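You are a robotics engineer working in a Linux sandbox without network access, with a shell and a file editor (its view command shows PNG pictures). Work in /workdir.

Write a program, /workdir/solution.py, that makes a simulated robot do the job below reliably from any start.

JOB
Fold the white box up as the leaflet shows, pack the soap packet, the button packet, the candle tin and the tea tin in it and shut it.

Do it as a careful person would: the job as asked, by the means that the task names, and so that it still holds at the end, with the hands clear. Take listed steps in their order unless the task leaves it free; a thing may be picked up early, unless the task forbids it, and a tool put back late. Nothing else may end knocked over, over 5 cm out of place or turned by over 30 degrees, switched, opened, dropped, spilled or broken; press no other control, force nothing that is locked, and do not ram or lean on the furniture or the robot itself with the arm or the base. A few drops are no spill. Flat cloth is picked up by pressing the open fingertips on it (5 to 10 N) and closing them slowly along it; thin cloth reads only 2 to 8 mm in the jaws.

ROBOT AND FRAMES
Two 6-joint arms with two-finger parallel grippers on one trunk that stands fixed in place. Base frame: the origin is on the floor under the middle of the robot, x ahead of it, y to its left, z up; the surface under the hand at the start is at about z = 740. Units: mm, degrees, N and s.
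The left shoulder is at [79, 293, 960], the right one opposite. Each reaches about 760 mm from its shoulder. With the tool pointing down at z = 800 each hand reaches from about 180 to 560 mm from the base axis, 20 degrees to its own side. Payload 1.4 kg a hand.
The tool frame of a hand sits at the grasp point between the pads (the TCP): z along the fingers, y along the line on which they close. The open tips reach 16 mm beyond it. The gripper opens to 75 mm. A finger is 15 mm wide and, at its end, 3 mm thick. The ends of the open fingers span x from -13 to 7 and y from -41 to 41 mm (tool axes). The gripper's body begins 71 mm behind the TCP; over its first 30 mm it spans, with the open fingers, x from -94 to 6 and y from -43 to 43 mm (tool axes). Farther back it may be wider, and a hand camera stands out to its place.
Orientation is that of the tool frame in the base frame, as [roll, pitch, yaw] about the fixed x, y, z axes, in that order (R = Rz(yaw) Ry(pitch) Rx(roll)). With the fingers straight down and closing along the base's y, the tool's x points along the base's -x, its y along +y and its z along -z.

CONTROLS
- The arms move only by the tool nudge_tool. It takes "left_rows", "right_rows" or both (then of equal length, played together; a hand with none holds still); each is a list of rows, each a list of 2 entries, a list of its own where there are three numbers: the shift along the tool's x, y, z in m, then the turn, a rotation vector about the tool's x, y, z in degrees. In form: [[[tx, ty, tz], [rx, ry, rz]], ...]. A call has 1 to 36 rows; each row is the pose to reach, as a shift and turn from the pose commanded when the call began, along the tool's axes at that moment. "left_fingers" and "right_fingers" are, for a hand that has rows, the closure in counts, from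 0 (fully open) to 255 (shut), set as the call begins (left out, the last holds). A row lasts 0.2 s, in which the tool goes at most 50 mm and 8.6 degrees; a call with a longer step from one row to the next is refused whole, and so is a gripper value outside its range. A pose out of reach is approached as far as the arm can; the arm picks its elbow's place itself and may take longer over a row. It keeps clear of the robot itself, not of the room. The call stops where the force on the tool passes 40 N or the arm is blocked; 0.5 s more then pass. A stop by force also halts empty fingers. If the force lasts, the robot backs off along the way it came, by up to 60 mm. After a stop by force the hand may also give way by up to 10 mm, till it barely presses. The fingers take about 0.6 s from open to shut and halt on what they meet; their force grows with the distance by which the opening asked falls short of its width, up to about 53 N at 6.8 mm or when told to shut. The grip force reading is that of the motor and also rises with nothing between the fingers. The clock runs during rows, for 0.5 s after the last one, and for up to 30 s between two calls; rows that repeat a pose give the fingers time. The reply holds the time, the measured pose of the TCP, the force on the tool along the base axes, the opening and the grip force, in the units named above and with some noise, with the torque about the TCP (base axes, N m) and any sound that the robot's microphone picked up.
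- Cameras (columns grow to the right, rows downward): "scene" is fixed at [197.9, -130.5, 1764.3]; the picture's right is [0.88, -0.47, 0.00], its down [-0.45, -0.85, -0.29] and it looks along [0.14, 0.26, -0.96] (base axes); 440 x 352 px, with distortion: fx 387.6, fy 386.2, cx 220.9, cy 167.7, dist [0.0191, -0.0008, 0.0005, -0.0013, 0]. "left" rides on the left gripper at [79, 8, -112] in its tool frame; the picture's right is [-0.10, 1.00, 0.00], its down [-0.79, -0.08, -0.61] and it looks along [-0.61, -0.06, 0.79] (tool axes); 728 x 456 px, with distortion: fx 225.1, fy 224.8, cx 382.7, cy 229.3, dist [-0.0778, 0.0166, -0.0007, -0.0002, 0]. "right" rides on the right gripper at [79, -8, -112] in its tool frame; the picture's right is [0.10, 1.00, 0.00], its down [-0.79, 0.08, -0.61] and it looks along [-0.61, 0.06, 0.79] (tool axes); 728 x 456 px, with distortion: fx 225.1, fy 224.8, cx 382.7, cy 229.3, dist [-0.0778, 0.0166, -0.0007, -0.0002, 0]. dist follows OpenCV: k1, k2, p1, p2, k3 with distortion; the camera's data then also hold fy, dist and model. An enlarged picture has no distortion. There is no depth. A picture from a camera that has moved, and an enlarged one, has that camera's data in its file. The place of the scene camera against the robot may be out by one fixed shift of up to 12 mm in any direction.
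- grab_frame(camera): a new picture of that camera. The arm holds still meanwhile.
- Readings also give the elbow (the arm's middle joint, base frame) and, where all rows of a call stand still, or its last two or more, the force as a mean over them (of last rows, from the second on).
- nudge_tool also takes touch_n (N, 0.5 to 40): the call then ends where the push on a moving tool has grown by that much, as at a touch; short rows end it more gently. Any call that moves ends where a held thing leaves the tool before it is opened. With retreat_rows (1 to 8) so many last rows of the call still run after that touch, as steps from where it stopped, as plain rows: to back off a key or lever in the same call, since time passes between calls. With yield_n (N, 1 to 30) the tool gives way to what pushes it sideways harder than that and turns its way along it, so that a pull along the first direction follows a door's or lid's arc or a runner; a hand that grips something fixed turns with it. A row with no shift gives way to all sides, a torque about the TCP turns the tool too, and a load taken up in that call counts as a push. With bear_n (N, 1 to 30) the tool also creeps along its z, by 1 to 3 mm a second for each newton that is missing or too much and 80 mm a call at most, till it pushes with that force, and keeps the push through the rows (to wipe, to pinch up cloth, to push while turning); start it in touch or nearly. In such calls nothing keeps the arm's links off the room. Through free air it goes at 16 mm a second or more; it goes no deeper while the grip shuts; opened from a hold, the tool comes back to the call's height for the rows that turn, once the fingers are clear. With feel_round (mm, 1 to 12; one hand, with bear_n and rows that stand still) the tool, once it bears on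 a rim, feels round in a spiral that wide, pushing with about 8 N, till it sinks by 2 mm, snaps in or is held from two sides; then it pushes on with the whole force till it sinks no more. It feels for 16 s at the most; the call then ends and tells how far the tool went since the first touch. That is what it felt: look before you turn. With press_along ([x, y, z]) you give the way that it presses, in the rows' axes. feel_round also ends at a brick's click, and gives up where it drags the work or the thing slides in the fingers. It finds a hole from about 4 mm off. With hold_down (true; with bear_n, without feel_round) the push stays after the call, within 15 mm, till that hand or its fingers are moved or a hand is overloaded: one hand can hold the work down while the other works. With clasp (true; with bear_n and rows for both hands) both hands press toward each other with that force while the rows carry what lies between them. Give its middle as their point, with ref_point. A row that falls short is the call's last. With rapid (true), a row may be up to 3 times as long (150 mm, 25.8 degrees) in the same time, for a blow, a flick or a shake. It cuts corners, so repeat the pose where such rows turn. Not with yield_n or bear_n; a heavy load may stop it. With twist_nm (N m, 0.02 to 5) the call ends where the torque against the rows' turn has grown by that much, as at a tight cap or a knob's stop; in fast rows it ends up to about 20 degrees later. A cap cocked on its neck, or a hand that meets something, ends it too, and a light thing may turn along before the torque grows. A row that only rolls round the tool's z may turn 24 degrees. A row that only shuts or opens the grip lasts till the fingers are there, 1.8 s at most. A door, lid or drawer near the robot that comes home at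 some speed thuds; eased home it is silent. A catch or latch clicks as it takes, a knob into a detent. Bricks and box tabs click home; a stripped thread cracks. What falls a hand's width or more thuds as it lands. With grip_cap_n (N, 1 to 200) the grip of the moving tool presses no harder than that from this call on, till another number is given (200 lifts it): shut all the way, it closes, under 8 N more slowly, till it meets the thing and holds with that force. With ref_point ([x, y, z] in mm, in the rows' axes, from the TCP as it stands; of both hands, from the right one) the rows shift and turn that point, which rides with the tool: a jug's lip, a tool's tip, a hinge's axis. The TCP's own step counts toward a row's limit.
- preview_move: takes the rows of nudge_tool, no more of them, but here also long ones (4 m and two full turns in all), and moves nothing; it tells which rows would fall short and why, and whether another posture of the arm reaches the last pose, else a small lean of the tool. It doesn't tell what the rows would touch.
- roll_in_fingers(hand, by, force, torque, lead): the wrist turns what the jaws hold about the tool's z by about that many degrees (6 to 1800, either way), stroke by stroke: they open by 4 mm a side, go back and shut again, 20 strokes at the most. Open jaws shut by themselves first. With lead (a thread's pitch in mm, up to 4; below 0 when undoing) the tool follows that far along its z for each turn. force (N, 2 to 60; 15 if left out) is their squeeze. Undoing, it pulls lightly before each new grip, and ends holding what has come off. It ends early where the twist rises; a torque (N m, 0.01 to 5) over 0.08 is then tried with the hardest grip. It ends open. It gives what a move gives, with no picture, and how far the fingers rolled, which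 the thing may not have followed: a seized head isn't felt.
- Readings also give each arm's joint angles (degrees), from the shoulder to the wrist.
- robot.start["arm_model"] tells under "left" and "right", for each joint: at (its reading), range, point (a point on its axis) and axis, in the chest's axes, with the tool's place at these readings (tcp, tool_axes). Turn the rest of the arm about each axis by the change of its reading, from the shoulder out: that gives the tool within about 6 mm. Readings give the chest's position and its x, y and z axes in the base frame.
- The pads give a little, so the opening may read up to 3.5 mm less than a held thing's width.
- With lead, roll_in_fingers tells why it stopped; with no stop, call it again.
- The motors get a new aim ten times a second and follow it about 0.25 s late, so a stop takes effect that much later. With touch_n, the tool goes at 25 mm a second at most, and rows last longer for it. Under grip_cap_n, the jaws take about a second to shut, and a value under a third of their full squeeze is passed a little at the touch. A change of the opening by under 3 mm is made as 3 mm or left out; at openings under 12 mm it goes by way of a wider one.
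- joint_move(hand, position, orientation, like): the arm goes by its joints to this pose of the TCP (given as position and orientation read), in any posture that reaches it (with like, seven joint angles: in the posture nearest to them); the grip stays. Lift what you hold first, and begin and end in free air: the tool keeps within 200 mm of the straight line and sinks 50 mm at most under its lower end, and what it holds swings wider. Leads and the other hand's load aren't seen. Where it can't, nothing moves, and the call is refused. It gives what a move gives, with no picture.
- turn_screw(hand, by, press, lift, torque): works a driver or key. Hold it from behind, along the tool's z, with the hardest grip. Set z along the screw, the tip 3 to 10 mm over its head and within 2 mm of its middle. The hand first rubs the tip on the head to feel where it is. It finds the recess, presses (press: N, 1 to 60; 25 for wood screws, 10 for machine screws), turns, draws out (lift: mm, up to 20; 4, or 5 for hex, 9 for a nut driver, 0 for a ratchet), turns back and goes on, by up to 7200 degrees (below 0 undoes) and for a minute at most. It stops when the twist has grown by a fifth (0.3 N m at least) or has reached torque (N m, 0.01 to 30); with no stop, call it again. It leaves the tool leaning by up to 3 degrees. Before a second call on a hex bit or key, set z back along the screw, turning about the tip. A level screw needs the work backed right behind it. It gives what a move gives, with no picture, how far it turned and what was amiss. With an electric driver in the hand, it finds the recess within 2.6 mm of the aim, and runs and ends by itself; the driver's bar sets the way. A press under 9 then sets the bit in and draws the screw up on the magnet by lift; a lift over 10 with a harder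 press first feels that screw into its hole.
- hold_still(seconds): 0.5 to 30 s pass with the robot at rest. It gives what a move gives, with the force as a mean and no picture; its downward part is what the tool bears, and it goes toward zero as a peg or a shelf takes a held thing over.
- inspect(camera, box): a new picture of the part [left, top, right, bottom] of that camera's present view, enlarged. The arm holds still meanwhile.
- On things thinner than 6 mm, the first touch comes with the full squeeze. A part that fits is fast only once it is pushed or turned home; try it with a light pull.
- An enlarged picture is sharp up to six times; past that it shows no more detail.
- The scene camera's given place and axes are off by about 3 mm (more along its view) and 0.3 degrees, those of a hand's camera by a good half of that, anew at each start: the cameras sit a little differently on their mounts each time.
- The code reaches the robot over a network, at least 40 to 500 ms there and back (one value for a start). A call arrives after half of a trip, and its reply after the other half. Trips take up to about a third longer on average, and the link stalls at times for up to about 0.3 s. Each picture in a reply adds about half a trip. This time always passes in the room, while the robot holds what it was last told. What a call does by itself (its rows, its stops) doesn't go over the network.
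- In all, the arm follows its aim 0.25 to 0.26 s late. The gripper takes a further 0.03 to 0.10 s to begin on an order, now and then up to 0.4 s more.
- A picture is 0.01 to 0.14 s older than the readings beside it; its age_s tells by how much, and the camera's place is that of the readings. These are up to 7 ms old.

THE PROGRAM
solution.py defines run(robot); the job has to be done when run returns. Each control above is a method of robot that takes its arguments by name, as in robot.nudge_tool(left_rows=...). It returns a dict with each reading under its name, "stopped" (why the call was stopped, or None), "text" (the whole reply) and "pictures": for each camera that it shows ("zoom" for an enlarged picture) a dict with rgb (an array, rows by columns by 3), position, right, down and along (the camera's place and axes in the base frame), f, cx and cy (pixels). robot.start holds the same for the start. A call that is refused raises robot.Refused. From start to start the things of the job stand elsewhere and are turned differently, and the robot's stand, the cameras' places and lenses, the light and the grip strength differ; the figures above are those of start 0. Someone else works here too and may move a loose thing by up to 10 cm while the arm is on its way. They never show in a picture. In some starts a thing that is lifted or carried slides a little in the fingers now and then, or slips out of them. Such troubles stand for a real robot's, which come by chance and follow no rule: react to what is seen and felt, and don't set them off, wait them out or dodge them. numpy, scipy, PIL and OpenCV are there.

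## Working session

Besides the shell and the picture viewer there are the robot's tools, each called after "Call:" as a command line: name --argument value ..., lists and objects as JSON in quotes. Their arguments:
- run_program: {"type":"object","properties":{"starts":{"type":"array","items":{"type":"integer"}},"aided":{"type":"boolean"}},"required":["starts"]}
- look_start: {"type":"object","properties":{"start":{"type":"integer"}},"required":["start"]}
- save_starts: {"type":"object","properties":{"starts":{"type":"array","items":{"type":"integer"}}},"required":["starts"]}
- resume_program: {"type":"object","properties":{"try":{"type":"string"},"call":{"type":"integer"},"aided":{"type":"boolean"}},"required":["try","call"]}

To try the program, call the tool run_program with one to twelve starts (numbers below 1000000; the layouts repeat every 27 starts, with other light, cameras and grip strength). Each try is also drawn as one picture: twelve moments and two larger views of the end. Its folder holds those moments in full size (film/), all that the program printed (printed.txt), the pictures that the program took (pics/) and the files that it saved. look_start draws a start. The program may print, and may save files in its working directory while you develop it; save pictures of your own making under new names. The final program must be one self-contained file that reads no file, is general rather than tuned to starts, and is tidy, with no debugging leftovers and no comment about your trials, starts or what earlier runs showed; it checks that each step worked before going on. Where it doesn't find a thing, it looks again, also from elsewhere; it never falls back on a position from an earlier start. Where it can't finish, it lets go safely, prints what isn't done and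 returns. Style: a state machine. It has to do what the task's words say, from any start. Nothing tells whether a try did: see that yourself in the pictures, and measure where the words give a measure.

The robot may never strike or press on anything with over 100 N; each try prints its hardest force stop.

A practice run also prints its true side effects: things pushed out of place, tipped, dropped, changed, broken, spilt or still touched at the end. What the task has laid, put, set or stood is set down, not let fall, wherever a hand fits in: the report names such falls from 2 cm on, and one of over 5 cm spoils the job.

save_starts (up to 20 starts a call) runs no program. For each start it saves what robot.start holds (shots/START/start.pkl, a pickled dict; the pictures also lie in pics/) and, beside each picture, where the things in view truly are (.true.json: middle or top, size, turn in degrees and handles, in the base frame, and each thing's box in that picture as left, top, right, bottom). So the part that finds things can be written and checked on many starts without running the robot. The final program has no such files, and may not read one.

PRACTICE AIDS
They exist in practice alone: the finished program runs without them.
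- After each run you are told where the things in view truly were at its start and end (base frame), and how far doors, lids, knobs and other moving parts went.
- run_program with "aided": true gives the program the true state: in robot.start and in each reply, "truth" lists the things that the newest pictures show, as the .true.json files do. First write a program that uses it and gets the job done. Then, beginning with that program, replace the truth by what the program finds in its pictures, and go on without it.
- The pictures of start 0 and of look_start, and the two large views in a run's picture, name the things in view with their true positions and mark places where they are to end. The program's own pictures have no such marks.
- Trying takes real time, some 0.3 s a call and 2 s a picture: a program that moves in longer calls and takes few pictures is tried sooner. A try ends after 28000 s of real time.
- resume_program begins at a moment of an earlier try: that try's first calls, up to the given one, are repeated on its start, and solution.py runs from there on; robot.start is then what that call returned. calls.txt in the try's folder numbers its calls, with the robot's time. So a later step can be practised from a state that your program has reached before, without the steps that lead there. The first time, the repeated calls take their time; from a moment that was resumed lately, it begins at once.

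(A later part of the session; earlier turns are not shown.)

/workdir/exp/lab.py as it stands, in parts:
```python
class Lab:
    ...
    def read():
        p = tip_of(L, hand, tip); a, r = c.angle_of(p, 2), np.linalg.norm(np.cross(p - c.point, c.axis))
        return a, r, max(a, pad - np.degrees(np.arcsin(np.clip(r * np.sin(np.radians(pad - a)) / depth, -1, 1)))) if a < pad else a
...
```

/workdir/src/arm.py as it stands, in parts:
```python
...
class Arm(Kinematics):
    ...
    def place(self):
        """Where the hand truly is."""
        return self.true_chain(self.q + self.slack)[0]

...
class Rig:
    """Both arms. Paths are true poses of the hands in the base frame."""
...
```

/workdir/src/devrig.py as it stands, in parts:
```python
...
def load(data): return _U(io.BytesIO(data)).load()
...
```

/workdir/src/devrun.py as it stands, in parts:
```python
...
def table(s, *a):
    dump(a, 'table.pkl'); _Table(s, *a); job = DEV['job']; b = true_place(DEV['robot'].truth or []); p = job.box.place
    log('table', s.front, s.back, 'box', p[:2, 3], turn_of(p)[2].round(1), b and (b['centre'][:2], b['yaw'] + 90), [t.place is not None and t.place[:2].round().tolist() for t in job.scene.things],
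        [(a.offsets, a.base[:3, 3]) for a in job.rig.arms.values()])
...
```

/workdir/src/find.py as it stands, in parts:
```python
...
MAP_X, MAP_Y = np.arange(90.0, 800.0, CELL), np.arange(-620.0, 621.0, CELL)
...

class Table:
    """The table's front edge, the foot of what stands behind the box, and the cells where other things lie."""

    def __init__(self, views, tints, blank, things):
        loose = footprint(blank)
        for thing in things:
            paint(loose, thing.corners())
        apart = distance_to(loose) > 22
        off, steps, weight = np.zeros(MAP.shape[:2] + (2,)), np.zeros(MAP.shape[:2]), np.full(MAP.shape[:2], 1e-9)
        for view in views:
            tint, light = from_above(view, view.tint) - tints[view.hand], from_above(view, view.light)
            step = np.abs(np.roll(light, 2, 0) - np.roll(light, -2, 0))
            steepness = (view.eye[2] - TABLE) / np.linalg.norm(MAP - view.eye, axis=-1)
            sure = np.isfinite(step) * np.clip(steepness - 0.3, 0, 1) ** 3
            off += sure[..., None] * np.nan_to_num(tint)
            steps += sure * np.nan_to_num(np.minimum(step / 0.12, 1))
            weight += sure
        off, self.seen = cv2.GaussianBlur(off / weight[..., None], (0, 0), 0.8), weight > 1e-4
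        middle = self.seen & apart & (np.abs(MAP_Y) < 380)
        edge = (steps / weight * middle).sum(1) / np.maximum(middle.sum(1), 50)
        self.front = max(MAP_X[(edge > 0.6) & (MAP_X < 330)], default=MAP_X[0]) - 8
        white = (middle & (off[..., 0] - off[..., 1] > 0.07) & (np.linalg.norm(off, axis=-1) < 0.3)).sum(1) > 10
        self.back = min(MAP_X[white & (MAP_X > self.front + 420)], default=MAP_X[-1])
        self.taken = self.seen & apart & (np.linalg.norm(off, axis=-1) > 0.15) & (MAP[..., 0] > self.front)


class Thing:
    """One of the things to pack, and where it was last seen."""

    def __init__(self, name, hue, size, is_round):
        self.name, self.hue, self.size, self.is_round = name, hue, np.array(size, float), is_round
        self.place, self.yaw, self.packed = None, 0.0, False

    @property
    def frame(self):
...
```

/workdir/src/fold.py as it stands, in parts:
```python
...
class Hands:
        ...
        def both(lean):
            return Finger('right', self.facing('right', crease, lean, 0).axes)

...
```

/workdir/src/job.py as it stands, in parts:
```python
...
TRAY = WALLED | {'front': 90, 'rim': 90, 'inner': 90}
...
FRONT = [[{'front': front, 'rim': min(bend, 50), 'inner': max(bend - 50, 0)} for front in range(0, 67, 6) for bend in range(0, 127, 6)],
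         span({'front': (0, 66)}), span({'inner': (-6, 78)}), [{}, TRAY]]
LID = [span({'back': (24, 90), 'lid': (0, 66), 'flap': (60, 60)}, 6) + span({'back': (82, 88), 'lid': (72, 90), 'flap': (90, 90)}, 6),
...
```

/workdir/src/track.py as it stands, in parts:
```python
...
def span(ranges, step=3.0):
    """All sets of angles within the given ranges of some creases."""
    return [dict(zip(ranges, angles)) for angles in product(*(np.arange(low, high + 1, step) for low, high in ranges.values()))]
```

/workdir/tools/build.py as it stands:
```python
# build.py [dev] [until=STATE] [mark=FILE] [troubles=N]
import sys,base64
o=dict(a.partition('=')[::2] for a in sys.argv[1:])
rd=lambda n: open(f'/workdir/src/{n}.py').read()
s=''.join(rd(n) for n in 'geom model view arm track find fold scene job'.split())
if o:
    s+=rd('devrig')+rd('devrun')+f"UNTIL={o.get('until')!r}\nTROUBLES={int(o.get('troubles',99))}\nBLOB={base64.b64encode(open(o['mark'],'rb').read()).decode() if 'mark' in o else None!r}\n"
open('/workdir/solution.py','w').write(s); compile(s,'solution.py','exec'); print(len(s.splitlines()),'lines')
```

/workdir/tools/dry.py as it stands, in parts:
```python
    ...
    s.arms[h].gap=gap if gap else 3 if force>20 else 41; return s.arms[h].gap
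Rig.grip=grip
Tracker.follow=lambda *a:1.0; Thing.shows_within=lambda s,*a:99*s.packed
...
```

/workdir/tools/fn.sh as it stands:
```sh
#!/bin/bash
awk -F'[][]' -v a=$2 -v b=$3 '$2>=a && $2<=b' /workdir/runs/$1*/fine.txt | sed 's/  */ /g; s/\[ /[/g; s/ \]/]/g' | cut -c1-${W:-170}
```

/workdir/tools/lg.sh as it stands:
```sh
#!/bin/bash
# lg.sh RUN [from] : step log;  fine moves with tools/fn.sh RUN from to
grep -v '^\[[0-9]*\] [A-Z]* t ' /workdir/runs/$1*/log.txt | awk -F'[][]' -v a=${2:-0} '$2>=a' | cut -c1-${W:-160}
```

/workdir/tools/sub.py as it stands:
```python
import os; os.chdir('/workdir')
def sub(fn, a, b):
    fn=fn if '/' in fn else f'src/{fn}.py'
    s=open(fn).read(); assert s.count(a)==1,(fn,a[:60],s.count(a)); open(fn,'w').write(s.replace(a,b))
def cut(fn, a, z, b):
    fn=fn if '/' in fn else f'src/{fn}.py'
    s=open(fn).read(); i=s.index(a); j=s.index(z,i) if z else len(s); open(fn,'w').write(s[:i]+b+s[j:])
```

```bash
cd /workdir && cat > /tmp/e2.py <<'EOF'
exec(open('/workdir/tools/sub.py').read())
sub('job', "span({'front': (0, 66)}), span({'inner': (-6, 78)}), [{}, TRAY]]", "span({'front': (0, 66)}), span({'inner': (-6, 78)}), [{}, TRAY], [both('front ear', angle) for angle in range(58, 91, 4)]]")
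EOF
python3 /tmp/e2.py; cat tools/t_map.py | head -30; sed -n 40,70p tools/dry.py; cat tools/dev.py | head -30
```

```text
exec(open('/workdir/tools/dev.py').read())
import warnings; warnings.simplefilter('ignore')
class R: pass
ims=[]
for s in [int(a) for a in sys.argv[1:]]:
    r=R(); r.start=st=pickle.load(open(f'shots/{s}/start.pkl','rb')); rig=Rig(r); tr=Tracker(rig)
    V=[tr.view(h,st['pictures'][h]) for h in HANDS]; app=find_blank(V); tr.box=app[0]; sh=tr.fit(V,(12,7,4,3,2),app)
    M=[from_above(v,bright(v.rgb).astype(np.float32)) for v in V]
    im=np.where(np.isfinite(M[0])&((MAP[...,1:2]>0)|~np.isfinite(M[1])),M[0],M[1]); im=np.nan_to_num(im).astype(np.uint8)
    im=cv2.resize(np.ascontiguousarray(im[::-1,::-1]),None,fx=1.3,fy=1.3); cv2.putText(im,str(s),(3,14),0,0.5,(0,255,255),1); ims.append(im)
sheet(ims,4)
    def h(s,*a,**k):
        try: g(s,*a,**k)
        except Failure as e:
            W[name,str(e)]=0
        s.tracker.box=s.box.folded(f(s,*a))
    setattr(Hands,name,h)
after('pry',lambda s,h,n:{n:6}); after('fold',lambda s,h,n:{n:57 if n=='flap' else 95 if 'wing' in n else 80}); after('fold_ear',lambda s,h,n,*a:{n:88})
after('raise_front',lambda s:{'front':48,'rim':36}); after('roll_inner_wall',lambda s:TRAY); after('raise_lid',lambda s:{'back':37}); after('shut',lambda s:{'back':80,'lid':75}); after('press_lid',lambda s:SHUT)
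after('press_rim',lambda s,*a:setattr(s.rig,'heard','click click') or {})
class R: pass
for arg in sys.argv[1:]:
    s,E=map(int,arg.split(':')); W.clear()
    r=R(); r.start=st=pickle.load(open(f'shots/{s}/start.pkl','rb')); job=Job(r); sc=job.scene
    T={t['name']:t for c in ('scene','left','right') for t in json.load(open(f'shots/{s}/pics/000_{c}.true.json'))['things']}
    V=sc.views; sc.tints=sc.tracker.tints={v.hand:table_tint(v) for v in V}; sc.tracker.box=true_box(T.values())
    for t in sc.things: t.place,t.yaw=np.r_[T[t.name]['centre'][:2],740.],T[t.name]['yaw']
    sc.table=Table(V,sc.tints,sc.box,sc.things); E0=sc.table.front; sc.table.front,sc.table.back=E,E+495; sc.table.seen[:]=True; sc.table.taken&=MAP[...,1]<-300
    sc.tracker.view=lambda h,p:V[0]; sc.notice=lambda v:sc.things
    moves=[]; put=job.porter.put; job.porter.put=lambda f:(moves.append(f"{job.porter.load[1].name[:4]}{job.porter.load[1].place[:2].round().astype(int)}>{f[:2,3].round().astype(int)}") if not (job.state=='pack' and abs(f[1,3])<150) else 0,put(f))
    job.state='sides'; job.back_off=lambda:None
    try:
        while job.state!='done': job.state=getattr(job,job.state)()
    except Failure as e: print('FAIL',job.state,e,'/'.join(f.name for f in traceback.extract_tb(e.__traceback__)))
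    print(arg,'E0',E0,f'{job.rig.rows/5:.0f}s',len(moves),[v for k,v in job.tries.items() if k.startswith('bring')])
    for k,v in W.items(): print('    ',*k,round(v))
import sys,pickle,glob,json,os
_src=''.join(open(f'/workdir/src/{n}.py').read() for n in os.environ.get('MODS','geom model view arm track find fold scene job devrig').split())
exec(compile(_src,'lib','exec'))
np.set_printoptions(precision=1,suppress=True,linewidth=170)
def read_pose(r,h): return pose(r[h+'_position'],Rotation.from_euler('xyz',r[h+'_orientation'],degrees=True).as_matrix())
def bright(rgb):
    im=rgb[...,::-1].astype(np.float32); return np.ascontiguousarray(np.clip(255*(im/np.percentile(im,99.5))**0.9,0,255).astype(np.uint8))
def overlay(view,box,sc=1.0,crop=None):
    im=cv2.resize(bright(view.rgb),None,fx=sc,fy=sc,interpolation=cv2.INTER_CUBIC)
    cs,_=cv2.findContours(cv2.resize(view.hidden,None,fx=sc,fy=sc),cv2.RETR_LIST,cv2.CHAIN_APPROX_NONE); cv2.drawContours(im,cs,-1,(0,200,200),1)
    e=Edges(box,view).match(2)
    for p,c,f in zip(e.pixels,e.cut,e.found):
        if np.isfinite(p[0]): cv2.circle(im,tuple(np.round(((p+0.5)*sc-0.5)*16).astype(int).tolist()),16,(0,0,255) if not f else (255,0,0) if c else (0,160,0),-1,cv2.LINE_AA,4)
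    if crop:
        c=(np.nanmean(view.project(box.edges()),0)*sc).astype(int); c=np.clip(c-np.array(crop)//2,0,np.array(im.shape[1::-1])-crop); im=im[c[1]:c[1]+crop[1],c[0]:c[0]+crop[0]]
    return im
def merged(truths):
    t={}
    for T in truths: t|=true_angles(T or [])
    return t
def sheet(ims,cols,fn='/workdir/pics/m.png'):
    h=max(i.shape[0] for i in ims); w=max(i.shape[1] for i in ims)
    out=np.zeros((h*((len(ims)+cols-1)//cols),w*cols,3),np.uint8)
    for k,i in enumerate(ims): out[k//cols*h:k//cols*h+i.shape[0],k%cols*w:k%cols*w+i.shape[1]]=i
    cv2.imwrite(fn,out)
def true_box(truth):
    b=[t for t in truth if t['name']=='white box'][0]
    return Box(pose([*b['centre'][:2],740],turn([0,0,b['yaw']+90])))
```

```bash
cd /workdir && cat > tools/t_table.py <<'EOF'
exec(open('/workdir/tools/dev.py').read())
import warnings; warnings.simplefilter('ignore')
src=open('/workdir/src/find.py').read()
ns=globals(); i=src.index('class Table'); j=src.index('class Thing')
exec(src[i:j].replace("        self.taken =","        self.edge,self.white=edge,white\n        self.taken ="),ns)
seen=set()
for fn in sorted(glob.glob('runs/*/table.pkl'),reverse=True):
    s=fn.split('start')[1].split('/')[0]
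    if s in seen: continue
    seen.add(s)
    t=Table(*load(open(fn,'rb').read()))
    print(s,'front',t.front,'back',t.back,'d',t.back-t.front,'edge',[(int(x),round(e,2)) for x,e in zip(MAP_X,t.edge.tolist()) if e>0.45 and x<340],'white',MAP_X[t.white].astype(int).tolist()[:4],'box',t and load(open(fn,'rb').read())[2].place[0,3].round())
EOF
python3 tools/t_table.py
```

```text
41 front 267.0 back 760.0 d 493.0 edge [(150, 0.7), (155, 0.71), (160, 0.71), (165, 0.68), (170, 0.53), (175, 0.49), (180, 0.45), (185, 0.45), (190, 0.47), (195, 0.52), (200, 0.47), (210, 0.53), (215, 0.62), (220, 0.65), (225, 0.64), (230, 0.51), (245, 0.46), (250, 0.51), (255, 0.55), (260, 0.91), (265, 0.88), (270, 0.86), (275, 0.76)] white [760, 765, 770, 775] box 400.0
39 front 217.0 back 725.0 d 508.0 edge [(170, 0.45), (175, 0.57), (180, 0.55), (190, 0.69), (195, 0.83), (200, 0.82), (205, 0.52), (210, 0.73), (215, 0.95), (220, 0.95), (225, 0.6)] white [725, 730, 735, 740] box 402.0
32 front 222.0 back 645.0 d 423.0 edge [(100, 0.99), (105, 1.0), (110, 1.0), (115, 1.0), (120, 1.0), (125, 1.0), (130, 0.69), (135, 0.8), (140, 1.0), (145, 1.0), (150, 1.0), (155, 1.0), (160, 1.0), (165, 0.69), (220, 0.52), (225, 0.64), (230, 0.61)] white [620, 625, 630, 635] box 290.0
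28 front 167.0 back 675.0 d 508.0 edge [(160, 0.79), (165, 0.86), (170, 0.85), (175, 0.82), (180, 0.45), (225, 0.46)] white [675, 680, 685, 690] box 458.0
30 front 222.0 back 690.0 d 468.0 edge [(180, 0.56), (185, 0.67), (190, 0.72), (195, 0.76), (200, 0.78), (205, 0.76), (210, 0.88), (215, 0.96), (220, 0.98), (225, 0.97), (230, 0.7)] white [690, 695, 700, 705] box 403.0
29 front 167.0 back 670.0 d 503.0 edge [(100, 0.92), (105, 0.46), (155, 0.79), (160, 0.98), (165, 1.0), (170, 0.99), (175, 0.8), (220, 0.57), (225, 0.59), (230, 0.49)] white [670, 675, 680, 685] box 312.0
108 front 167.0 back 670.0 d 503.0 edge [(140, 0.79), (145, 0.87), (150, 0.87), (155, 0.92), (160, 0.99), (165, 0.7), (170, 0.73), (175, 0.86)] white [670, 675, 680, 685] box 371.0
```

```bash
cd /workdir && cat > /tmp/e3.py <<'EOF'
exec(open('/workdir/tools/sub.py').read())
cut('find', "        self.front = max(MAP_X[(edge", "        self.taken =", '''        white = (middle & (off[..., 0] - off[..., 1] > 0.07) & (np.linalg.norm(off, axis=-1) < 0.3)).sum(1) > 10
        self.back = min(MAP_X[white & (MAP_X > 540)], default=MAP_X[-1])
        self.front = max(MAP_X[(edge > 0.6) & (MAP_X < self.back - 465)], default=MAP_X[0]) - 8
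''')
sub('tools/dry.py', "lambda s,h,n,*a:{n:88}", "lambda s,h,n,*a:{n:88 if 'back' in n else 67}")
sub('tools/dry.py', "Rig.grip=grip", "Rig.grip=grip; Rig.jaws=lambda s,h:s.arms[h].gap")
EOF
python3 /tmp/e3.py; python3 tools/t_table.py | cut -c1-45; python3 tools/dry.py 5:100 5:125 14:280 1:180 12:200 2>&1 | tail -30
```

```text
41 front 267.0 back 760.0 d 493.0 edge [(150,
39 front 217.0 back 725.0 d 508.0 edge [(170,
32 front 142.0 back 620.0 d 478.0 edge [(100,
28 front 167.0 back 675.0 d 508.0 edge [(160,
30 front 212.0 back 690.0 d 478.0 edge [(180,
29 front 167.0 back 670.0 d 503.0 edge [(100,
108 front 167.0 back 670.0 d 503.0 edge [(140
5:100 E0 82.0 732s 3 [1, 1, 1, 1]
     shut/shut hands 2
5:125 E0 82.0 732s 3 [1, 1, 1, 1]
     shut/shut hands 2
14:280 E0 257.0 738s 3 [1, 1, 1, 1]
     pack/pack_one/put/fly left room 2
     shut/shut hands 1
1:180 E0 167.0 768s 3 [3, 1, 1, 1]
     shut/shut hands 2
12:200 E0 217.0 753s 4 [1, 1, 1, 1]
     shut/shut hands 2
```

```bash
cd /workdir && python3 tools/build.py dev troubles=3
```

```text
2041 lines
```

Call:
run_program --starts '[32,39,41,34,35,36]' --aided true

```text
start 32: the program ran to its end; ended at 1396 s after 1264 calls; force stops 0; side effects: none; picture: runs/062_start32/film.png
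truly, at the start (base frame, mm): white box middle [295.0, 42.0, 741.0], turned -114.0 degrees; soap packet middle [247.0, 273.0, 749.0], turned 107.0 degrees; white box inside top [296.0, 41.0, 743.0], turned -114.0 degrees; button packet middle [423.0, -248.0, 749.0], turned -139.0 degrees; candle tin middle [342.0, 274.0, 750.0], turned -120.0 degrees; tea tin middle [255.0, -196.0, 750.0], turned -161.0 degrees; white box right back ear middle [329.0, -106.0, 741.0], turned to 0.0 degrees (shut 90.0, open 0.0); white box right side middle [245.0, -68.0, 741.0], turned to 0.0 degrees (shut 90.0, open 0.0); white box back wall middle [379.0, 3.0, 741.0], turned to -0.0 degrees (shut 90.0, open 0.0); white box right lid wing middle [416.0, -134.0, 741.0], turned to 0.0 degrees (shut 90.0, open 0.0); white box left side middle [345.0, 151.0, 741.0], turned to 0.0 degrees (shut 90.0, open 0.0); white box left front ear middle [258.0, 190.0, 741.0], turned to -0.0 degrees (shut 90.0, open 0.0); white box lid middle [459.0, -33.0, 741.0], turned to -0.0 degrees (shut 90.0, open 0.0); white box left back ear middle [428.0, 113.0, 741.0], turned to 0.0 degrees (shut 90.0, open 0.0); white box right front ear middle [159.0, -28.0, 741.0], turned to -0.0 degrees (shut 90.0, open 0.0); white box front wall middle [210.0, 80.0, 741.0], turned to -0.0 degrees (shut 90.0, open 0.0)
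truly, at the end (base frame, mm): white box inside top [323.0, -54.0, 743.0], turned -1.0 degrees; white box wall top middle [323.0, -121.0, 789.0], turned to 88.5 degrees (shut 90.0, open 0.0); white box front wall middle [323.0, -125.0, 765.0], turned to 89.4 degrees (shut 90.0, open 0.0); white box inner wall middle [323.0, -117.0, 766.0], turned to 90.6 degrees (shut 90.0, open 0.0); white box lid flap middle [323.0, -113.0, 770.0], turned to 86.9 degrees (shut 90.0, open 0.0); white box left front ear middle [255.0, -121.0, 765.0], turned to 89.6 degrees (shut 90.0, open 0.0); orange t-shirt middle [382.0, -481.0, 766.0], its own corners (two of the hem, then the upper outer ends) [[401.0, -481.0, 741.0], [345.0, -442.0, 741.0], [310.0, -419.0, 745.0], [472.0, -519.0, 741.0]], the middle of its top edge [332.0, -377.0, 741.0], 24% lying open; white box lid middle [324.0, -48.0, 789.0], turned to 92.6 degrees (shut 90.0, open 0.0); white box left lid wing middle [231.0, -50.0, 771.0], turned to 88.5 degrees (shut 90.0, open 0.0); white box right side middle [420.0, -56.0, 765.0], turned to 90.0 degrees (shut 90.0, open 0.0); white box left side middle [227.0, -54.0, 765.0], turned to 89.2 degrees (shut 90.0, open 0.0); white box back wall middle [324.0, 15.0, 765.0], turned to 87.3 degrees (shut 90.0, open 0.0); white box left back ear middle [254.0, 11.0, 765.0], turned to 89.4 degrees (shut 90.0, open 0.0)
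truly, parts that move: white box right back ear turns from 90 (shut) to 0 (open) degrees: 0 at the start, -1.6 to 161.7 on the way, 89.4 at the end; white box right side turns from 90 (shut) to 0 (open) degrees: 0 at the start, 0 to 135.1 on the way, 90 at the end; white box back wall turns from 90 (shut) to 0 (open) degrees: -0 at the start, -2.7 to 90.5 on the way, 87.3 at the end; white box right lid wing turns from 90 (shut) to 0 (open) degrees: 0 at the start, 0 to 156.3 on the way, 93.3 at the end; white box left side turns from 90 (shut) to 0 (open) degrees: 0 at the start, 0 to 134.9 on the way, 89.2 at the end; white box left front ear turns from 90 (shut) to 0 (open) degrees: -0 at the start, -1.3 to 138.8 on the way, 89.6 at the end; white box lid turns from 90 (shut) to 0 (open) degrees: -0 at the start, -1 to 92.6 on the way, 92.6 at the end; white box left back ear turns from 90 (shut) to 0 (open) degrees: 0 at the start, -1.3 to 160 on the way, 89.4 at the end
The box is folded, packed and shut.

start 39: the program ran to its end; ended at 1351 s after 1457 calls; force stops 0; side effects: none; picture: runs/062_start39/film.png
truly, at the start (base frame, mm): white box middle [409.0, 58.0, 741.0], turned -81.0 degrees; soap packet middle [463.0, 287.0, 749.0], turned 23.0 degrees; white box inside top [410.0, 58.0, 743.0], turned -81.0 degrees; button packet middle [571.0, -102.0, 749.0], turned -170.0 degrees; candle tin middle [335.0, 251.0, 750.0], turned -169.0 degrees; tea tin middle [451.0, -159.0, 750.0], turned 64.0 degrees; white box right front ear middle [334.0, -76.0, 741.0], turned to -0.0 degrees (shut 90.0, open 0.0); white box left front ear middle [296.0, 161.0, 741.0], turned to -0.0 degrees (shut 90.0, open 0.0); white box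 left side middle [390.0, 176.0, 741.0], turned to 0.0 degrees (shut 90.0, open 0.0); white box right side middle [428.0, -61.0, 741.0], turned to 0.0 degrees (shut 90.0, open 0.0); white box left back ear middle [481.0, 191.0, 741.0], turned to 0.0 degrees (shut 90.0, open 0.0); white box wall top middle [290.0, 39.0, 741.0], turned to -0.0 degrees (shut 90.0, open 0.0); white box front wall middle [317.0, 43.0, 741.0], turned to -0.0 degrees (shut 90.0, open 0.0); white box inner wall middle [264.0, 35.0, 741.0], turned to -0.0 degrees (shut 90.0, open 0.0); white box right back ear middle [519.0, -46.0, 741.0], turned to 0.0 degrees (shut 90.0, open 0.0); white box back wall middle [500.0, 73.0, 741.0], turned to -0.0 degrees (shut 90.0, open 0.0)
truly, at the end (base frame, mm): white box middle [314.0, -169.0, 741.0], turned -2.0 degrees; soap packet middle [363.0, -140.0, 752.0], turned -2.0 degrees; white box inside top [314.0, -168.0, 743.0], turned -2.0 degrees; button packet middle [358.0, -188.0, 752.0], turned 178.0 degrees; candle tin middle [256.0, -143.0, 753.0], turned -170.0 degrees; tea tin middle [304.0, -176.0, 753.0], turned 55.0 degrees; white box lid flap middle [316.0, -102.0, 910.0], turned to 71.2 degrees (shut 90.0, open 0.0); white box left lid wing middle [224.0, -91.0, 843.0], turned to 88.2 degrees (shut 90.0, open 0.0); white box lid middle [318.0, -77.0, 842.0], turned to 44.9 degrees (shut 90.0, open 0.0); white box wall top middle [311.0, -235.0, 789.0], turned to 86.1 degrees (shut 90.0, open 0.0); white box inner wall middle [311.0, -232.0, 766.0], turned to 93.0 degrees (shut 90.0, open 0.0); white box right lid wing middle [410.0, -99.0, 843.0], turned to 87.2 degrees (shut 90.0, open 0.0); white box front wall middle [311.0, -239.0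, 765.0], turned to 89.4 degrees (shut 90.0, open 0.0); white box left side middle [217.0, -165.0, 765.0], turned to 89.0 degrees (shut 90.0, open 0.0); white box right side middle [410.0, -174.0, 765.0], turned to 89.1 degrees (shut 90.0, open 0.0); white box left back ear middle [246.0, -101.0, 765.0], turned to 89.5 degrees (shut 90.0, open 0.0)
truly, parts that move: white box right front ear turns from 90 (shut) to 0 (open) degrees: -0 at the start, -0 to 127.8 on the way, 89.6 at the end; white box left front ear turns from 90 (shut) to 0 (open) degrees: -0 at the start, -0.1 to 120.9 on the way, 89.6 at the end; white box left side turns from 90 (shut) to 0 (open) degrees: 0 at the start, 0 to 134.2 on the way, 89 at the end; white box right side turns from 90 (shut) to 0 (open) degrees: 0 at the start, 0 to 132.2 on the way, 89.1 at the end; white box left back ear turns from 90 (shut) to 0 (open) degrees: 0 at the start, -0.1 to 159.1 on the way, 89.5 at the end; white box wall top turns from 90 (shut) to 0 (open) degrees: -0 at the start, -0 to 97.5 on the way, 86.1 at the end; white box front wall turns from 90 (shut) to 0 (open) degrees: -0 at the start, -0 to 96.8 on the way, 89.4 at the end; white box inner wall turns from 90 (shut) to 0 (open) degrees: -0 at the start, -0 to 109.7 on the way, 93 at the end
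Trouble while trying to pack the things: the button packet has moved
Trouble while trying to pack the things: the button packet has moved
Trouble while trying to shut the box: could not shut the box in 5 tries
Not done: shut the box

start 41: the program ran to its end; ended at 957 s after 1023 calls; force stops 0; side effects: none; picture: runs/062_start41/film.png
truly, at the start (base frame, mm): white box middle [404.0, 59.0, 741.0], turned -112.0 degrees; soap packet middle [585.0, 285.0, 749.0], turned -16.0 degrees; white box inside top [406.0, 58.0, 743.0], turned -112.0 degrees; button packet middle [385.0, -161.0, 749.0], turned -69.0 degrees; candle tin middle [394.0, 429.0, 750.0], turned 135.0 degrees; tea tin middle [418.0, -257.0, 750.0], turned -58.0 degrees; white box right side middle [359.0, -53.0, 741.0], turned to 0.0 degrees (shut 90.0, open 0.0); white box right front ear middle [271.0, -17.0, 741.0], turned to -0.0 degrees (shut 90.0, open 0.0); white box right back ear middle [444.0, -87.0, 741.0], turned to 0.0 degrees (shut 90.0, open 0.0); white box front wall middle [319.0, 94.0, 741.0], turned to -0.0 degrees (shut 90.0, open 0.0); white box wall top middle [294.0, 104.0, 741.0], turned to -0.0 degrees (shut 90.0, open 0.0); white box back wall middle [490.0, 24.0, 741.0], turned to -0.0 degrees (shut 90.0, open 0.0); white box inner wall middle [269.0, 114.0, 741.0], turned to -0.0 degrees (shut 90.0, open 0.0); white box right lid wing middle [532.0, -112.0, 741.0], turned to 0.0 degrees (shut 90.0, open 0.0); white box lid middle [571.0, -10.0, 741.0], turned to -0.0 degrees (shut 90.0, open 0.0); white box left side middle [450.0, 170.0, 741.0], turned to 0.0 degrees (shut 90.0, open 0.0)
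truly, at the end (base frame, mm): white box middle [339.0, -61.0, 741.0], turned 0.0 degrees; soap packet middle [585.0, 285.0, 749.0], turned -16.0 degrees; white box inside top [339.0, -60.0, 743.0], turned 0.0 degrees; button packet middle [336.0, -321.0, 749.0], turned 0.0 degrees; candle tin middle [394.0, 429.0, 750.0], turned 135.0 degrees; tea tin middle [418.0, -257.0, 750.0], turned -58.0 degrees; white box wall top middle [338.0, -127.0, 789.0], turned to 89.0 degrees (shut 90.0, open 0.0); white box front wall middle [338.0, -131.0, 765.0], turned to 89.4 degrees (shut 90.0, open 0.0); white box right lid wing middle [433.0, 90.0, 822.0], turned to 86.2 degrees (shut 90.0, open 0.0); white box lid flap middle [340.0, 150.0, 861.0], turned to 57.0 degrees (shut 90.0, open 0.0); white box left side middle [242.0, -61.0, 765.0], turned to 89.1 degrees (shut 90.0, open 0.0); white box lid middle [340.0, 99.0, 806.0], turned to -0.9 degrees (shut 90.0, open 0.0); white box right side middle [435.0, -62.0, 765.0], turned to 89.5 degrees (shut 90.0, open 0.0); orange t-shirt middle [531.0, -481.0, 766.0], its own corners (two of the hem, then the upper outer ends) [[551.0, -481.0, 741.0], [495.0, -443.0, 741.0], [460.0, -419.0, 745.0], [622.0, -519.0, 741.0]], the middle of its top edge [482.0, -377.0, 741.0], 24% lying open; white box right back ear middle [409.0, 3.0, 765.0], turned to 91.3 degrees (shut 90.0, open 0.0); white box left back ear middle [269.0, 4.0, 765.0], turned to 91.2 degrees (shut 90.0, open 0.0)
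truly, parts that move: white box right side turns from 90 (shut) to 0 (open) degrees: 0 at the start, 0 to 131.1 on the way, 89.5 at the end; white box right front ear turns from 90 (shut) to 0 (open) degrees: -0 at the start, -0 to 139.7 on the way, 89.6 at the end; white box right back ear turns from 90 (shut) to 0 (open) degrees: 0 at the start, 0 to 158.7 on the way, 91.3 at the end; white box front wall turns from 90 (shut) to 0 (open) degrees: -0 at the start, -0 to 95.8 on the way, 89.4 at the end; white box wall top turns from 90 (shut) to 0 (open) degrees: -0 at the start, -0 to 97.4 on the way, 89 at the end; white box back wall turns from 90 (shut) to 0 (open) degrees: -0 at the start, -0.8 to 89.4 on the way, 35.8 at the end; white box inner wall turns from 90 (shut) to 0 (open) degrees: -0 at the start, -0 to 109.8 on the way, 90.2 at the end; white box right lid wing turns from 90 (shut) to 0 (open) degrees: 0 at the start, 0 to 147.8 on the way, 86.2 at the end
Trouble while trying to pack the things: the soap packet is no longer under the hand
Trouble while trying to pack the things: the soap packet is no longer under the hand
Trouble while trying to pack the things: the soap packet is no longer under the hand
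Trouble while trying to pack the things: the soap packet is no longer under the hand
halted at pack

start 34: the program ran to its end; ended at 1156 s after 1185 calls; force stops 0; side effects: none; picture: runs/062_start34/film.png
truly, at the start (base frame, mm): white box middle [286.0, 84.0, 741.0], turned -73.0 degrees; soap packet middle [219.0, 313.0, 749.0], turned 21.0 degrees; white box inside top [287.0, 84.0, 743.0], turned -73.0 degrees; button packet middle [323.0, -179.0, 749.0], turned 1.0 degrees; candle tin middle [346.0, 362.0, 750.0], turned 148.0 degrees; tea tin middle [372.0, -114.0, 750.0], turned 105.0 degrees; white box right front ear middle [230.0, -59.0, 741.0], turned to -0.0 degrees (shut 90.0, open 0.0); white box right side middle [321.0, -31.0, 741.0], turned to 0.0 degrees (shut 90.0, open 0.0); white box front wall middle [197.0, 57.0, 741.0], turned to -0.0 degrees (shut 90.0, open 0.0); white box wall top middle [171.0, 49.0, 741.0], turned to -0.0 degrees (shut 90.0, open 0.0); white box inner wall middle [146.0, 41.0, 741.0], turned to -0.0 degrees (shut 90.0, open 0.0); white box right back ear middle [409.0, -4.0, 741.0], turned to 0.0 degrees (shut 90.0, open 0.0); white box back wall middle [374.0, 111.0, 741.0], turned to -0.0 degrees (shut 90.0, open 0.0); white box left back ear middle [339.0, 226.0, 741.0], turned to 0.0 degrees (shut 90.0, open 0.0); white box left front ear middle [160.0, 171.0, 741.0], turned to -0.0 degrees (shut 90.0, open 0.0); white box left side middle [250.0, 199.0, 741.0], turned to 0.0 degrees (shut 90.0, open 0.0)
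truly, at the end (base frame, mm): white box wall top middle [312.0, -131.0, 789.0], turned to 90.6 degrees (shut 90.0, open 0.0); white box front wall middle [312.0, -134.0, 765.0], turned to 89.4 degrees (shut 90.0, open 0.0); white box inner wall middle [312.0, -127.0, 765.0], turned to 88.5 degrees (shut 90.0, open 0.0); white box lid flap middle [312.0, -123.0, 769.0], turned to 86.9 degrees (shut 90.0, open 0.0); white box left front ear middle [245.0, -130.0, 765.0], turned to 89.6 degrees (shut 90.0, open 0.0); orange t-shirt middle [382.0, -481.0, 766.0], its own corners (two of the hem, then the upper outer ends) [[401.0, -481.0, 741.0], [345.0, -442.0, 741.0], [310.0, -419.0, 745.0], [472.0, -519.0, 741.0]], the middle of its top edge [332.0, -377.0, 741.0], 24% lying open; white box lid middle [313.0, -58.0, 788.0], turned to 92.7 degrees (shut 90.0, open 0.0); white box left lid wing middle [222.0, -59.0, 771.0], turned to 90.9 degrees (shut 90.0, open 0.0); white box right side middle [410.0, -66.0, 765.0], turned to 89.8 degrees (shut 90.0, open 0.0); white box left side middle [216.0, -63.0, 765.0], turned to 89.2 degrees (shut 90.0, open 0.0); white box back wall middle [314.0, 5.0, 765.0], turned to 87.3 degrees (shut 90.0, open 0.0); white box left back ear middle [244.0, 2.0, 765.0], turned to 89.4 degrees (shut 90.0, open 0.0)
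truly, parts that move: white box right front ear turns from 90 (shut) to 0 (open) degrees: -0 at the start, -1.2 to 128.5 on the way, 89.6 at the end; white box right side turns from 90 (shut) to 0 (open) degrees: 0 at the start, 0 to 134.8 on the way, 89.8 at the end; white box front wall turns from 90 (shut) to 0 (open) degrees: -0 at the start, -0 to 96.4 on the way, 89.4 at the end; white box wall top turns from 90 (shut) to 0 (open) degrees: -0 at the start, -0 to 98.4 on the way, 90.6 at the end; white box inner wall turns from 90 (shut) to 0 (open) degrees: -0 at the start, -0 to 108.5 on the way, 88.5 at the end; white box right back ear turns from 90 (shut) to 0 (open) degrees: 0 at the start, -1.1 to 158.9 on the way, 89.4 at the end; white box back wall turns from 90 (shut) to 0 (open) degrees: -0 at the start, -2.6 to 90.6 on the way, 87.3 at the end; white box left back ear turns from 90 (shut) to 0 (open) degrees: 0 at the start, -2.2 to 159.5 on the way, 89.4 at the end
Trouble while trying to fold the sides up: the tea tin is no longer under the hand
Trouble while trying to fold the sides up: the tea tin is no longer under the hand
The box is folded, packed and shut.

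start 35: the program ran to its end; ended at 1132 s after 1184 calls; force stops 0; side effects: none; picture: runs/062_start35/film.png
truly, at the start (base frame, mm): white box middle [398.0, 91.0, 741.0], turned -80.0 degrees; soap packet middle [356.0, 286.0, 749.0], turned 88.0 degrees; white box inside top [399.0, 91.0, 743.0], turned -80.0 degrees; button packet middle [343.0, -184.0, 749.0], turned -74.0 degrees; candle tin middle [273.0, 332.0, 750.0], turned -34.0 degrees; tea tin middle [487.0, -125.0, 750.0], turned -83.0 degrees; white box right front ear middle [324.0, -44.0, 741.0], turned to -0.0 degrees (shut 90.0, open 0.0); white box left front ear middle [284.0, 193.0, 741.0], turned to -0.0 degrees (shut 90.0, open 0.0); white box left side middle [377.0, 209.0, 741.0], turned to 0.0 degrees (shut 90.0, open 0.0); white box right side middle [418.0, -28.0, 741.0], turned to 0.0 degrees (shut 90.0, open 0.0); white box left back ear middle [468.0, 225.0, 741.0], turned to 0.0 degrees (shut 90.0, open 0.0); white box front wall middle [306.0, 75.0, 741.0], turned to -0.0 degrees (shut 90.0, open 0.0); white box wall top middle [280.0, 71.0, 741.0], turned to -0.0 degrees (shut 90.0, open 0.0); white box inner wall middle [254.0, 66.0, 741.0], turned to -0.0 degrees (shut 90.0, open 0.0); white box right back ear middle [509.0, -12.0, 741.0], turned to 0.0 degrees (shut 90.0, open 0.0); white box back wall middle [489.0, 107.0, 741.0], turned to -0.0 degrees (shut 90.0, open 0.0)
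truly, at the end (base frame, mm): white box wall top middle [341.0, -123.0, 789.0], turned to 85.4 degrees (shut 90.0, open 0.0); white box front wall middle [341.0, -126.0, 765.0], turned to 89.4 degrees (shut 90.0, open 0.0); white box inner wall middle [341.0, -119.0, 766.0], turned to 93.7 degrees (shut 90.0, open 0.0); white box lid flap middle [341.0, -114.0, 770.0], turned to 87.0 degrees (shut 90.0, open 0.0); white box left front ear middle [273.0, -122.0, 765.0], turned to 89.6 degrees (shut 90.0, open 0.0); white box lid middle [341.0, -49.0, 789.0], turned to 92.5 degrees (shut 90.0, open 0.0); orange t-shirt middle [482.0, -481.0, 766.0], its own corners (two of the hem, then the upper outer ends) [[501.0, -481.0, 741.0], [445.0, -442.0, 741.0], [410.0, -419.0, 745.0], [572.0, -519.0, 741.0]], the middle of its top edge [432.0, -377.0, 741.0], 24% lying open; white box left lid wing middle [249.0, -52.0, 771.0], turned to 87.6 degrees (shut 90.0, open 0.0); white box left side middle [244.0, -56.0, 765.0], turned to 89.2 degrees (shut 90.0, open 0.0); white box right side middle [438.0, -57.0, 765.0], turned to 89.6 degrees (shut 90.0, open 0.0); white box back wall middle [342.0, 14.0, 765.0], turned to 87.3 degrees (shut 90.0, open 0.0); white box left back ear middle [271.0, 10.0, 765.0], turned to 89.4 degrees (shut 90.0, open 0.0)
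truly, parts that move: white box right front ear turns from 90 (shut) to 0 (open) degrees: -0 at the start, -1.8 to 135.8 on the way, 89.6 at the end; white box left front ear turns from 90 (shut) to 0 (open) degrees: -0 at the start, -1 to 138 on the way, 89.6 at the end; white box left side turns from 90 (shut) to 0 (open) degrees: 0 at the start, 0 to 134.7 on the way, 89.2 at the end; white box right side turns from 90 (shut) to 0 (open) degrees: 0 at the start, 0 to 135.2 on the way, 89.6 at the end; white box left back ear turns from 90 (shut) to 0 (open) degrees: 0 at the start, -0.9 to 161 on the way, 89.4 at the end; white box front wall turns from 90 (shut) to 0 (open) degrees: -0 at the start, -0 to 95.7 on the way, 89.4 at the end; white box wall top turns from 90 (shut) to 0 (open) degrees: -0 at the start, -0 to 97.9 on the way, 85.4 at the end; white box inner wall turns from 90 (shut) to 0 (open) degrees: -0 at the start, -0 to 107.8 on the way, 93.7 at the end
The box is folded, packed and shut.

start 36: the program ran to its end; ended at 452 s after 451 calls; force stops 0; side effects: none; picture: runs/062_start36/film.png
truly, at the start (base frame, mm): white box middle [286.0, 113.0, 741.0], turned -100.0 degrees; soap packet middle [359.0, 326.0, 749.0], turned -176.0 degrees; white box inside top [288.0, 113.0, 743.0], turned -100.0 degrees; button packet middle [276.0, -123.0, 749.0], turned 72.0 degrees; candle tin middle [302.0, 478.0, 750.0], turned 74.0 degrees; tea tin middle [374.0, -90.0, 750.0], turned -106.0 degrees; white box right side middle [265.0, -5.0, 741.0], turned to 0.0 degrees (shut 90.0, open 0.0); white box left side middle [307.0, 231.0, 741.0], turned to 0.0 degrees (shut 90.0, open 0.0); white box left front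 ear middle [213.0, 248.0, 741.0], turned to -0.0 degrees (shut 90.0, open 0.0); white box right back ear middle [356.0, -21.0, 741.0], turned to 0.0 degrees (shut 90.0, open 0.0); white box right front ear middle [172.0, 11.0, 741.0], turned to -0.0 degrees (shut 90.0, open 0.0); white box left back ear middle [398.0, 215.0, 741.0], turned to 0.0 degrees (shut 90.0, open 0.0); white box back wall middle [378.0, 97.0, 741.0], turned to -0.0 degrees (shut 90.0, open 0.0); white box front wall middle [195.0, 129.0, 741.0], turned to -0.0 degrees (shut 90.0, open 0.0); white box wall top middle [168.0, 134.0, 741.0], turned to -0.0 degrees (shut 90.0, open 0.0); white box inner wall middle [142.0, 138.0, 741.0], turned to -0.0 degrees (shut 90.0, open 0.0)
truly, at the end (base frame, mm): white box middle [296.0, 94.0, 742.0], turned -100.0 degrees; soap packet middle [359.0, 326.0, 749.0], turned -176.0 degrees; white box inside top [298.0, 94.0, 743.0], turned -100.0 degrees; button packet middle [435.0, -239.0, 749.0], turned 1.0 degrees; candle tin middle [302.0, 478.0, 750.0], turned 74.0 degrees; tea tin middle [498.0, -317.0, 750.0], turned -115.0 degrees; white box right side middle [279.0, -5.0, 765.0], turned to 80.2 degrees (shut 90.0, open 0.0); white box right back ear middle [346.0, 10.0, 769.0], turned to 94.6 degrees (shut 90.0, open 0.0); white box right front ear middle [193.0, 25.0, 767.0], turned to 32.7 degrees (shut 90.0, open 0.0); white box front wall middle [205.0, 110.0, 742.0], turned to 0.0 degrees (shut 90.0, open 0.0); white box left front ear middle [234.0, 179.0, 769.0], turned to 69.0 degrees (shut 90.0, open 0.0); white box wall top middle [178.0, 114.0, 742.0], turned to 0.0 degrees (shut 90.0, open 0.0); white box back wall middle [387.0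, 78.0, 742.0], turned to 0.0 degrees (shut 90.0, open 0.0); white box left side middle [313.0, 193.0, 765.0], turned to 79.9 degrees (shut 90.0, open 0.0); white box left back ear middle [377.0, 156.0, 769.0], turned to 81.8 degrees (shut 90.0, open 0.0); white box inner wall middle [152.0, 119.0, 742.0], turned to 0.0 degrees (shut 90.0, open 0.0)
truly, parts that move: white box right side turns from 90 (shut) to 0 (open) degrees: 0 at the start, 0 to 135.8 on the way, 80.2 at the end; white box left side turns from 90 (shut) to 0 (open) degrees: 0 at the start, 0 to 134.9 on the way, 79.9 at the end; white box left front ear turns from 90 (shut) to 0 (open) degrees: -0 at the start, -1.2 to 134.3 on the way, 69 at the end; white box right back ear turns from 90 (shut) to 0 (open) degrees: 0 at the start, -2.7 to 162.3 on the way, 94.6 at the end; white box right front ear turns from 90 (shut) to 0 (open) degrees: -0 at the start, -2.7 to 64.7 on the way, 32.7 at the end; white box left back ear turns from 90 (shut) to 0 (open) degrees: 0 at the start, -1.2 to 159.4 on the way, 81.8 at the end; white box back wall turns from 90 (shut) to 0 (open) degrees: -0 at the start, -1 to -0 on the way, 0 at the end; white box front wall turns from 90 (shut) to 0 (open) degrees: -0 at the start, -0 to 0.3 on the way, 0 at the end
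Trouble while trying to fold the ears in: right hand would fall short: row 6 (row 6: the arm would meet the robot's body; short by 6.0 mm and 1.0 degrees; no clear posture reaches the last pose from here)
Trouble while trying to fold the ears in: right hand would fall short: row 6 (row 6: the arm would meet the robot's body; short by 6.0 mm and 1.0 degrees; no clear posture reaches the last pose from here)
Trouble while trying to fold the ears in: right hand would fall short: row 6 (row 6: the arm would meet the robot's body; short by 6.0 mm and 1.0 degrees; no clear posture reaches the last pose from here)
Trouble while trying to fold the ears in: right hand would fall short: row 6 (row 6: the arm would meet the robot's body; short by 6.0 mm and 1.0 degrees; no clear posture reaches the last pose from here)
halted at ears
```

```bash
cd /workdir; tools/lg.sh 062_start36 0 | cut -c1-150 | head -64
```

```text
[28] table 122.0 600.0 box [290.7 113.1] -10.4 ([286.0, 113.0], -10.0) [[366.0, 326.0], [280.0, -124.0], [309.0, 479.0], [379.0, -91.0]] [(array([ 0.3
[32]     look 0.94 (290,114,-10) err(4,1,-0) 
[37]   locate button packet  (286,113,-10) 
[48]   pick button packet right  (286,113,-10) 
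[62]   put   (286,113,-10) 
[66]     look 0.93 (291,113,-10) err(5,0,-0) 
[71]   locate tea tin  (286,113,-10) 
[82]   pick tea tin right  (286,113,-10) 
[96]   put   (286,113,-10) 
[100]     look 0.94 (290,113,-10) err(4,0,-0) 
[114]   drag   (294,15,-1) 
[118]     look 0.92 (299,15,-1) err(5,-0,-0) 
[136]   pry left left side  (295,17,-1) LS=7
[140]     look 0.94 (299,17,-1) err(4,-0,-0) LS=7/7
[178]     swing  138.1 (295,17,-1) LS=135
[181]   fold left left side  (295,17,-1) LS=80
[187]     look 0.95 (299,16,-1) err(4,-1,-0) LS=79/80
[205]   pry right right side  (295,15,-1) RS=7
[209]     look 0.92 (299,15,-1) err(4,-0,-0) RS=7/7
[247]     swing  137.6 (295,15,-1) RBE=-2 RFE=-2 RS=136
[250]   fold right right side  (295,15,-1) RS=80
[256]     look 0.91 (299,16,-1) err(4,1,-0) RS=80/80
[275]   fold_ear left left back ear  (295,16,-1) LBE=92 LS=75
[281]     look 0.90 (299,17,-1) err(4,1,-0) LS=75/75 LBE=93/92 RS=80/80
[295]   fold_ear left left front ear  (295,17,-1) LFE=33 LS=80
[301]     look 0.87 (299,17,-1) err(4,-0,-0) LS=80/80 LFE=36/33 LBE=93/92 RS=80/80
[315]   fold_ear left left front ear  (296,18,-1) LFE=69 LS=78
[321]     look 0.82 (301,19,-2) err(5,1,-1) LS=78/78 LFE=70/69 LBE=93/92 RS=80/80
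[340]   fold_ear right right back ear  (289,24,-4) LBE=90 RBE=12
[346]     look 0.78 (293,24,-4) err(4,0,-0) RBE=4/12
[365]   fold_ear right right back ear  (289,24,-4) RBE=95 RS=73
[371]     look 0.86 (293,24,-4) err(4,0,-0) 
[385]   fold_ear right right front ear  (290,24,-4) RFE=33 RS=81
[391]     look 0.82 (294,24,-4) err(4,-0,0) 
[398]   fold_ear right right front ear FAILED right hand would fall short: row 6 (row 6: the arm would meet the robot's body; short by 6.0 mm and 1.0 
[398] FAILURE right hand would fall short: row 6 (row 6: the arm would meet the robot's body; short by 6.0 mm and 1.0 degrees; no clear posture reache
[413]   fold_ear right right front ear FAILED right hand would fall short: row 6 (row 6: the arm would meet the robot's body; short by 6.0 mm and 1.0 
[413] FAILURE right hand would fall short: row 6 (row 6: the arm would meet the robot's body; short by 6.0 mm and 1.0 degrees; no clear posture reache
[428]   fold_ear right right front ear FAILED right hand would fall short: row 6 (row 6: the arm would meet the robot's body; short by 6.0 mm and 1.0 
[428] FAILURE right hand would fall short: row 6 (row 6: the arm would meet the robot's body; short by 6.0 mm and 1.0 degrees; no clear posture reache
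[443]   fold_ear right right front ear FAILED right hand would fall short: row 6 (row 6: the arm would meet the robot's body; short by 6.0 mm and 1.0 
[443] FAILURE right hand would fall short: row 6 (row 6: the arm would meet the robot's body; short by 6.0 mm and 1.0 degrees; no clear posture reache
```

```bash
cd /workdir && for s in 32 34 35 39 41; do echo == $s; grep -h 'front ear\|raise_front\|roll_inner\|press_rim' runs/062_start$s/log.txt | cut -c1-130; done
```

```text
== 32
[361]   fold_ear left left front ear  (322,4,-5) LFE=33 LS=80
[381]   fold_ear left left front ear  (322,4,-5) LFE=54
[401]   fold_ear left left front ear  (322,5,-5) LFE=72 LS=78
[471]   fold_ear right right front ear  (319,8,-5) RFE=34 RS=80
[491]   fold_ear right right front ear  (319,8,-5) RFE=62
[570]   raise_front   (334,6,90) front=53 inner=2 LFE=77 LS=76 RFE=77 rim=27
[618]   roll_inner_wall   (334,5,90) inner=12 LFE=80 LS=80 RFE=80 RS=80 rim=46
[669]   roll_inner_wall   (334,5,90) front=90 inner=98 LFE=90 LS=89 RFE=90 RS=89 rim=80
[684]   press_rim   (334,5,90) inner=91 rim=88
== 34
[360]   fold_ear left left front ear  (302,7,5) LFE=42 LS=80
[380]   fold_ear left left front ear  (302,8,5) LFE=70
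[425]   fold_ear right right front ear  (302,8,5) RFE=32 RS=80
[445]   fold_ear right right front ear  (303,8,5) RFE=60
[525]   raise_front   (320,5,90) front=52 inner=2 LFE=76 LS=75 RFE=78 rim=27
[574]   roll_inner_wall   (320,4,90) front=90 inner=98 LFE=90 LS=89 RBE=92 RFE=90 RS=89 rim=81
[589]   press_rim   (320,4,90) inner=88 rim=91
== 35
[355]   fold_ear left left front ear  (359,6,3) LFE=32 LS=80
[375]   fold_ear left left front ear  (360,6,2) LFE=50
[395]   fold_ear left left front ear  (360,6,2) LFE=72 LS=77
[465]   fold_ear right right front ear  (356,11,1) RFE=33 RS=80
[485]   fold_ear right right front ear  (357,11,1) RFE=49
[505]   fold_ear right right front ear  (357,11,1) RFE=70
[584]   raise_front   (348,11,90) front=52 inner=2 LFE=77 LS=76 RFE=78 rim=27
[633]   roll_inner_wall   (349,11,90) front=90 inner=98 LFE=90 LS=89 RFE=90 RS=89 rim=81
[648]   press_rim   (349,11,90) inner=94 rim=85
== 39
[364]   fold_ear left left front ear  (358,8,2) LFE=34 LS=79
[384]   fold_ear left left front ear  (359,7,2) LFE=59
[429]   fold_ear right right front ear  (359,7,2) RFE=34 RS=78
[449]   fold_ear right right front ear  (359,7,2) RFE=58
[531]   raise_front   (342,3,90) front=52 inner=2 LFE=76 LS=74 RFE=77 rim=26
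[579]   roll_inner_wall   (342,3,90) LFE=79 LS=79 RS=78 rim=45
[628]   roll_inner_wall   (342,2,90) front=90 inner=99 LFE=90 LS=89 RFE=90 RS=89 rim=80
[643]   press_rim   (342,2,90) inner=93 rim=86
== 41
[259]   fold_ear left left front ear  (368,8,-6) LFE=33 LS=80
[279]   fold_ear left left front ear  (369,8,-6) LFE=49
[299]   fold_ear left left front ear  (369,8,-6) LFE=71
[344]   fold_ear right right front ear  (370,8,-6) RFE=35 RS=78
[364]   fold_ear right right front ear  (373,7,-4) RFE=50
[384]   fold_ear right right front ear  (373,7,-4) RFE=74 RS=72
[463]   raise_front   (347,4,90) front=52 inner=2 LFE=77 LS=76 RFE=78 rim=28
[511]   roll_inner_wall   (347,4,90) inner=9 LFE=80 LS=80 rim=46
[558]   roll_inner_wall   (348,3,90) front=90 inner=98 LFE=90 LS=89 RFE=90 RS=89 rim=81
[573]   press_rim   (348,3,90) inner=90 rim=89
```

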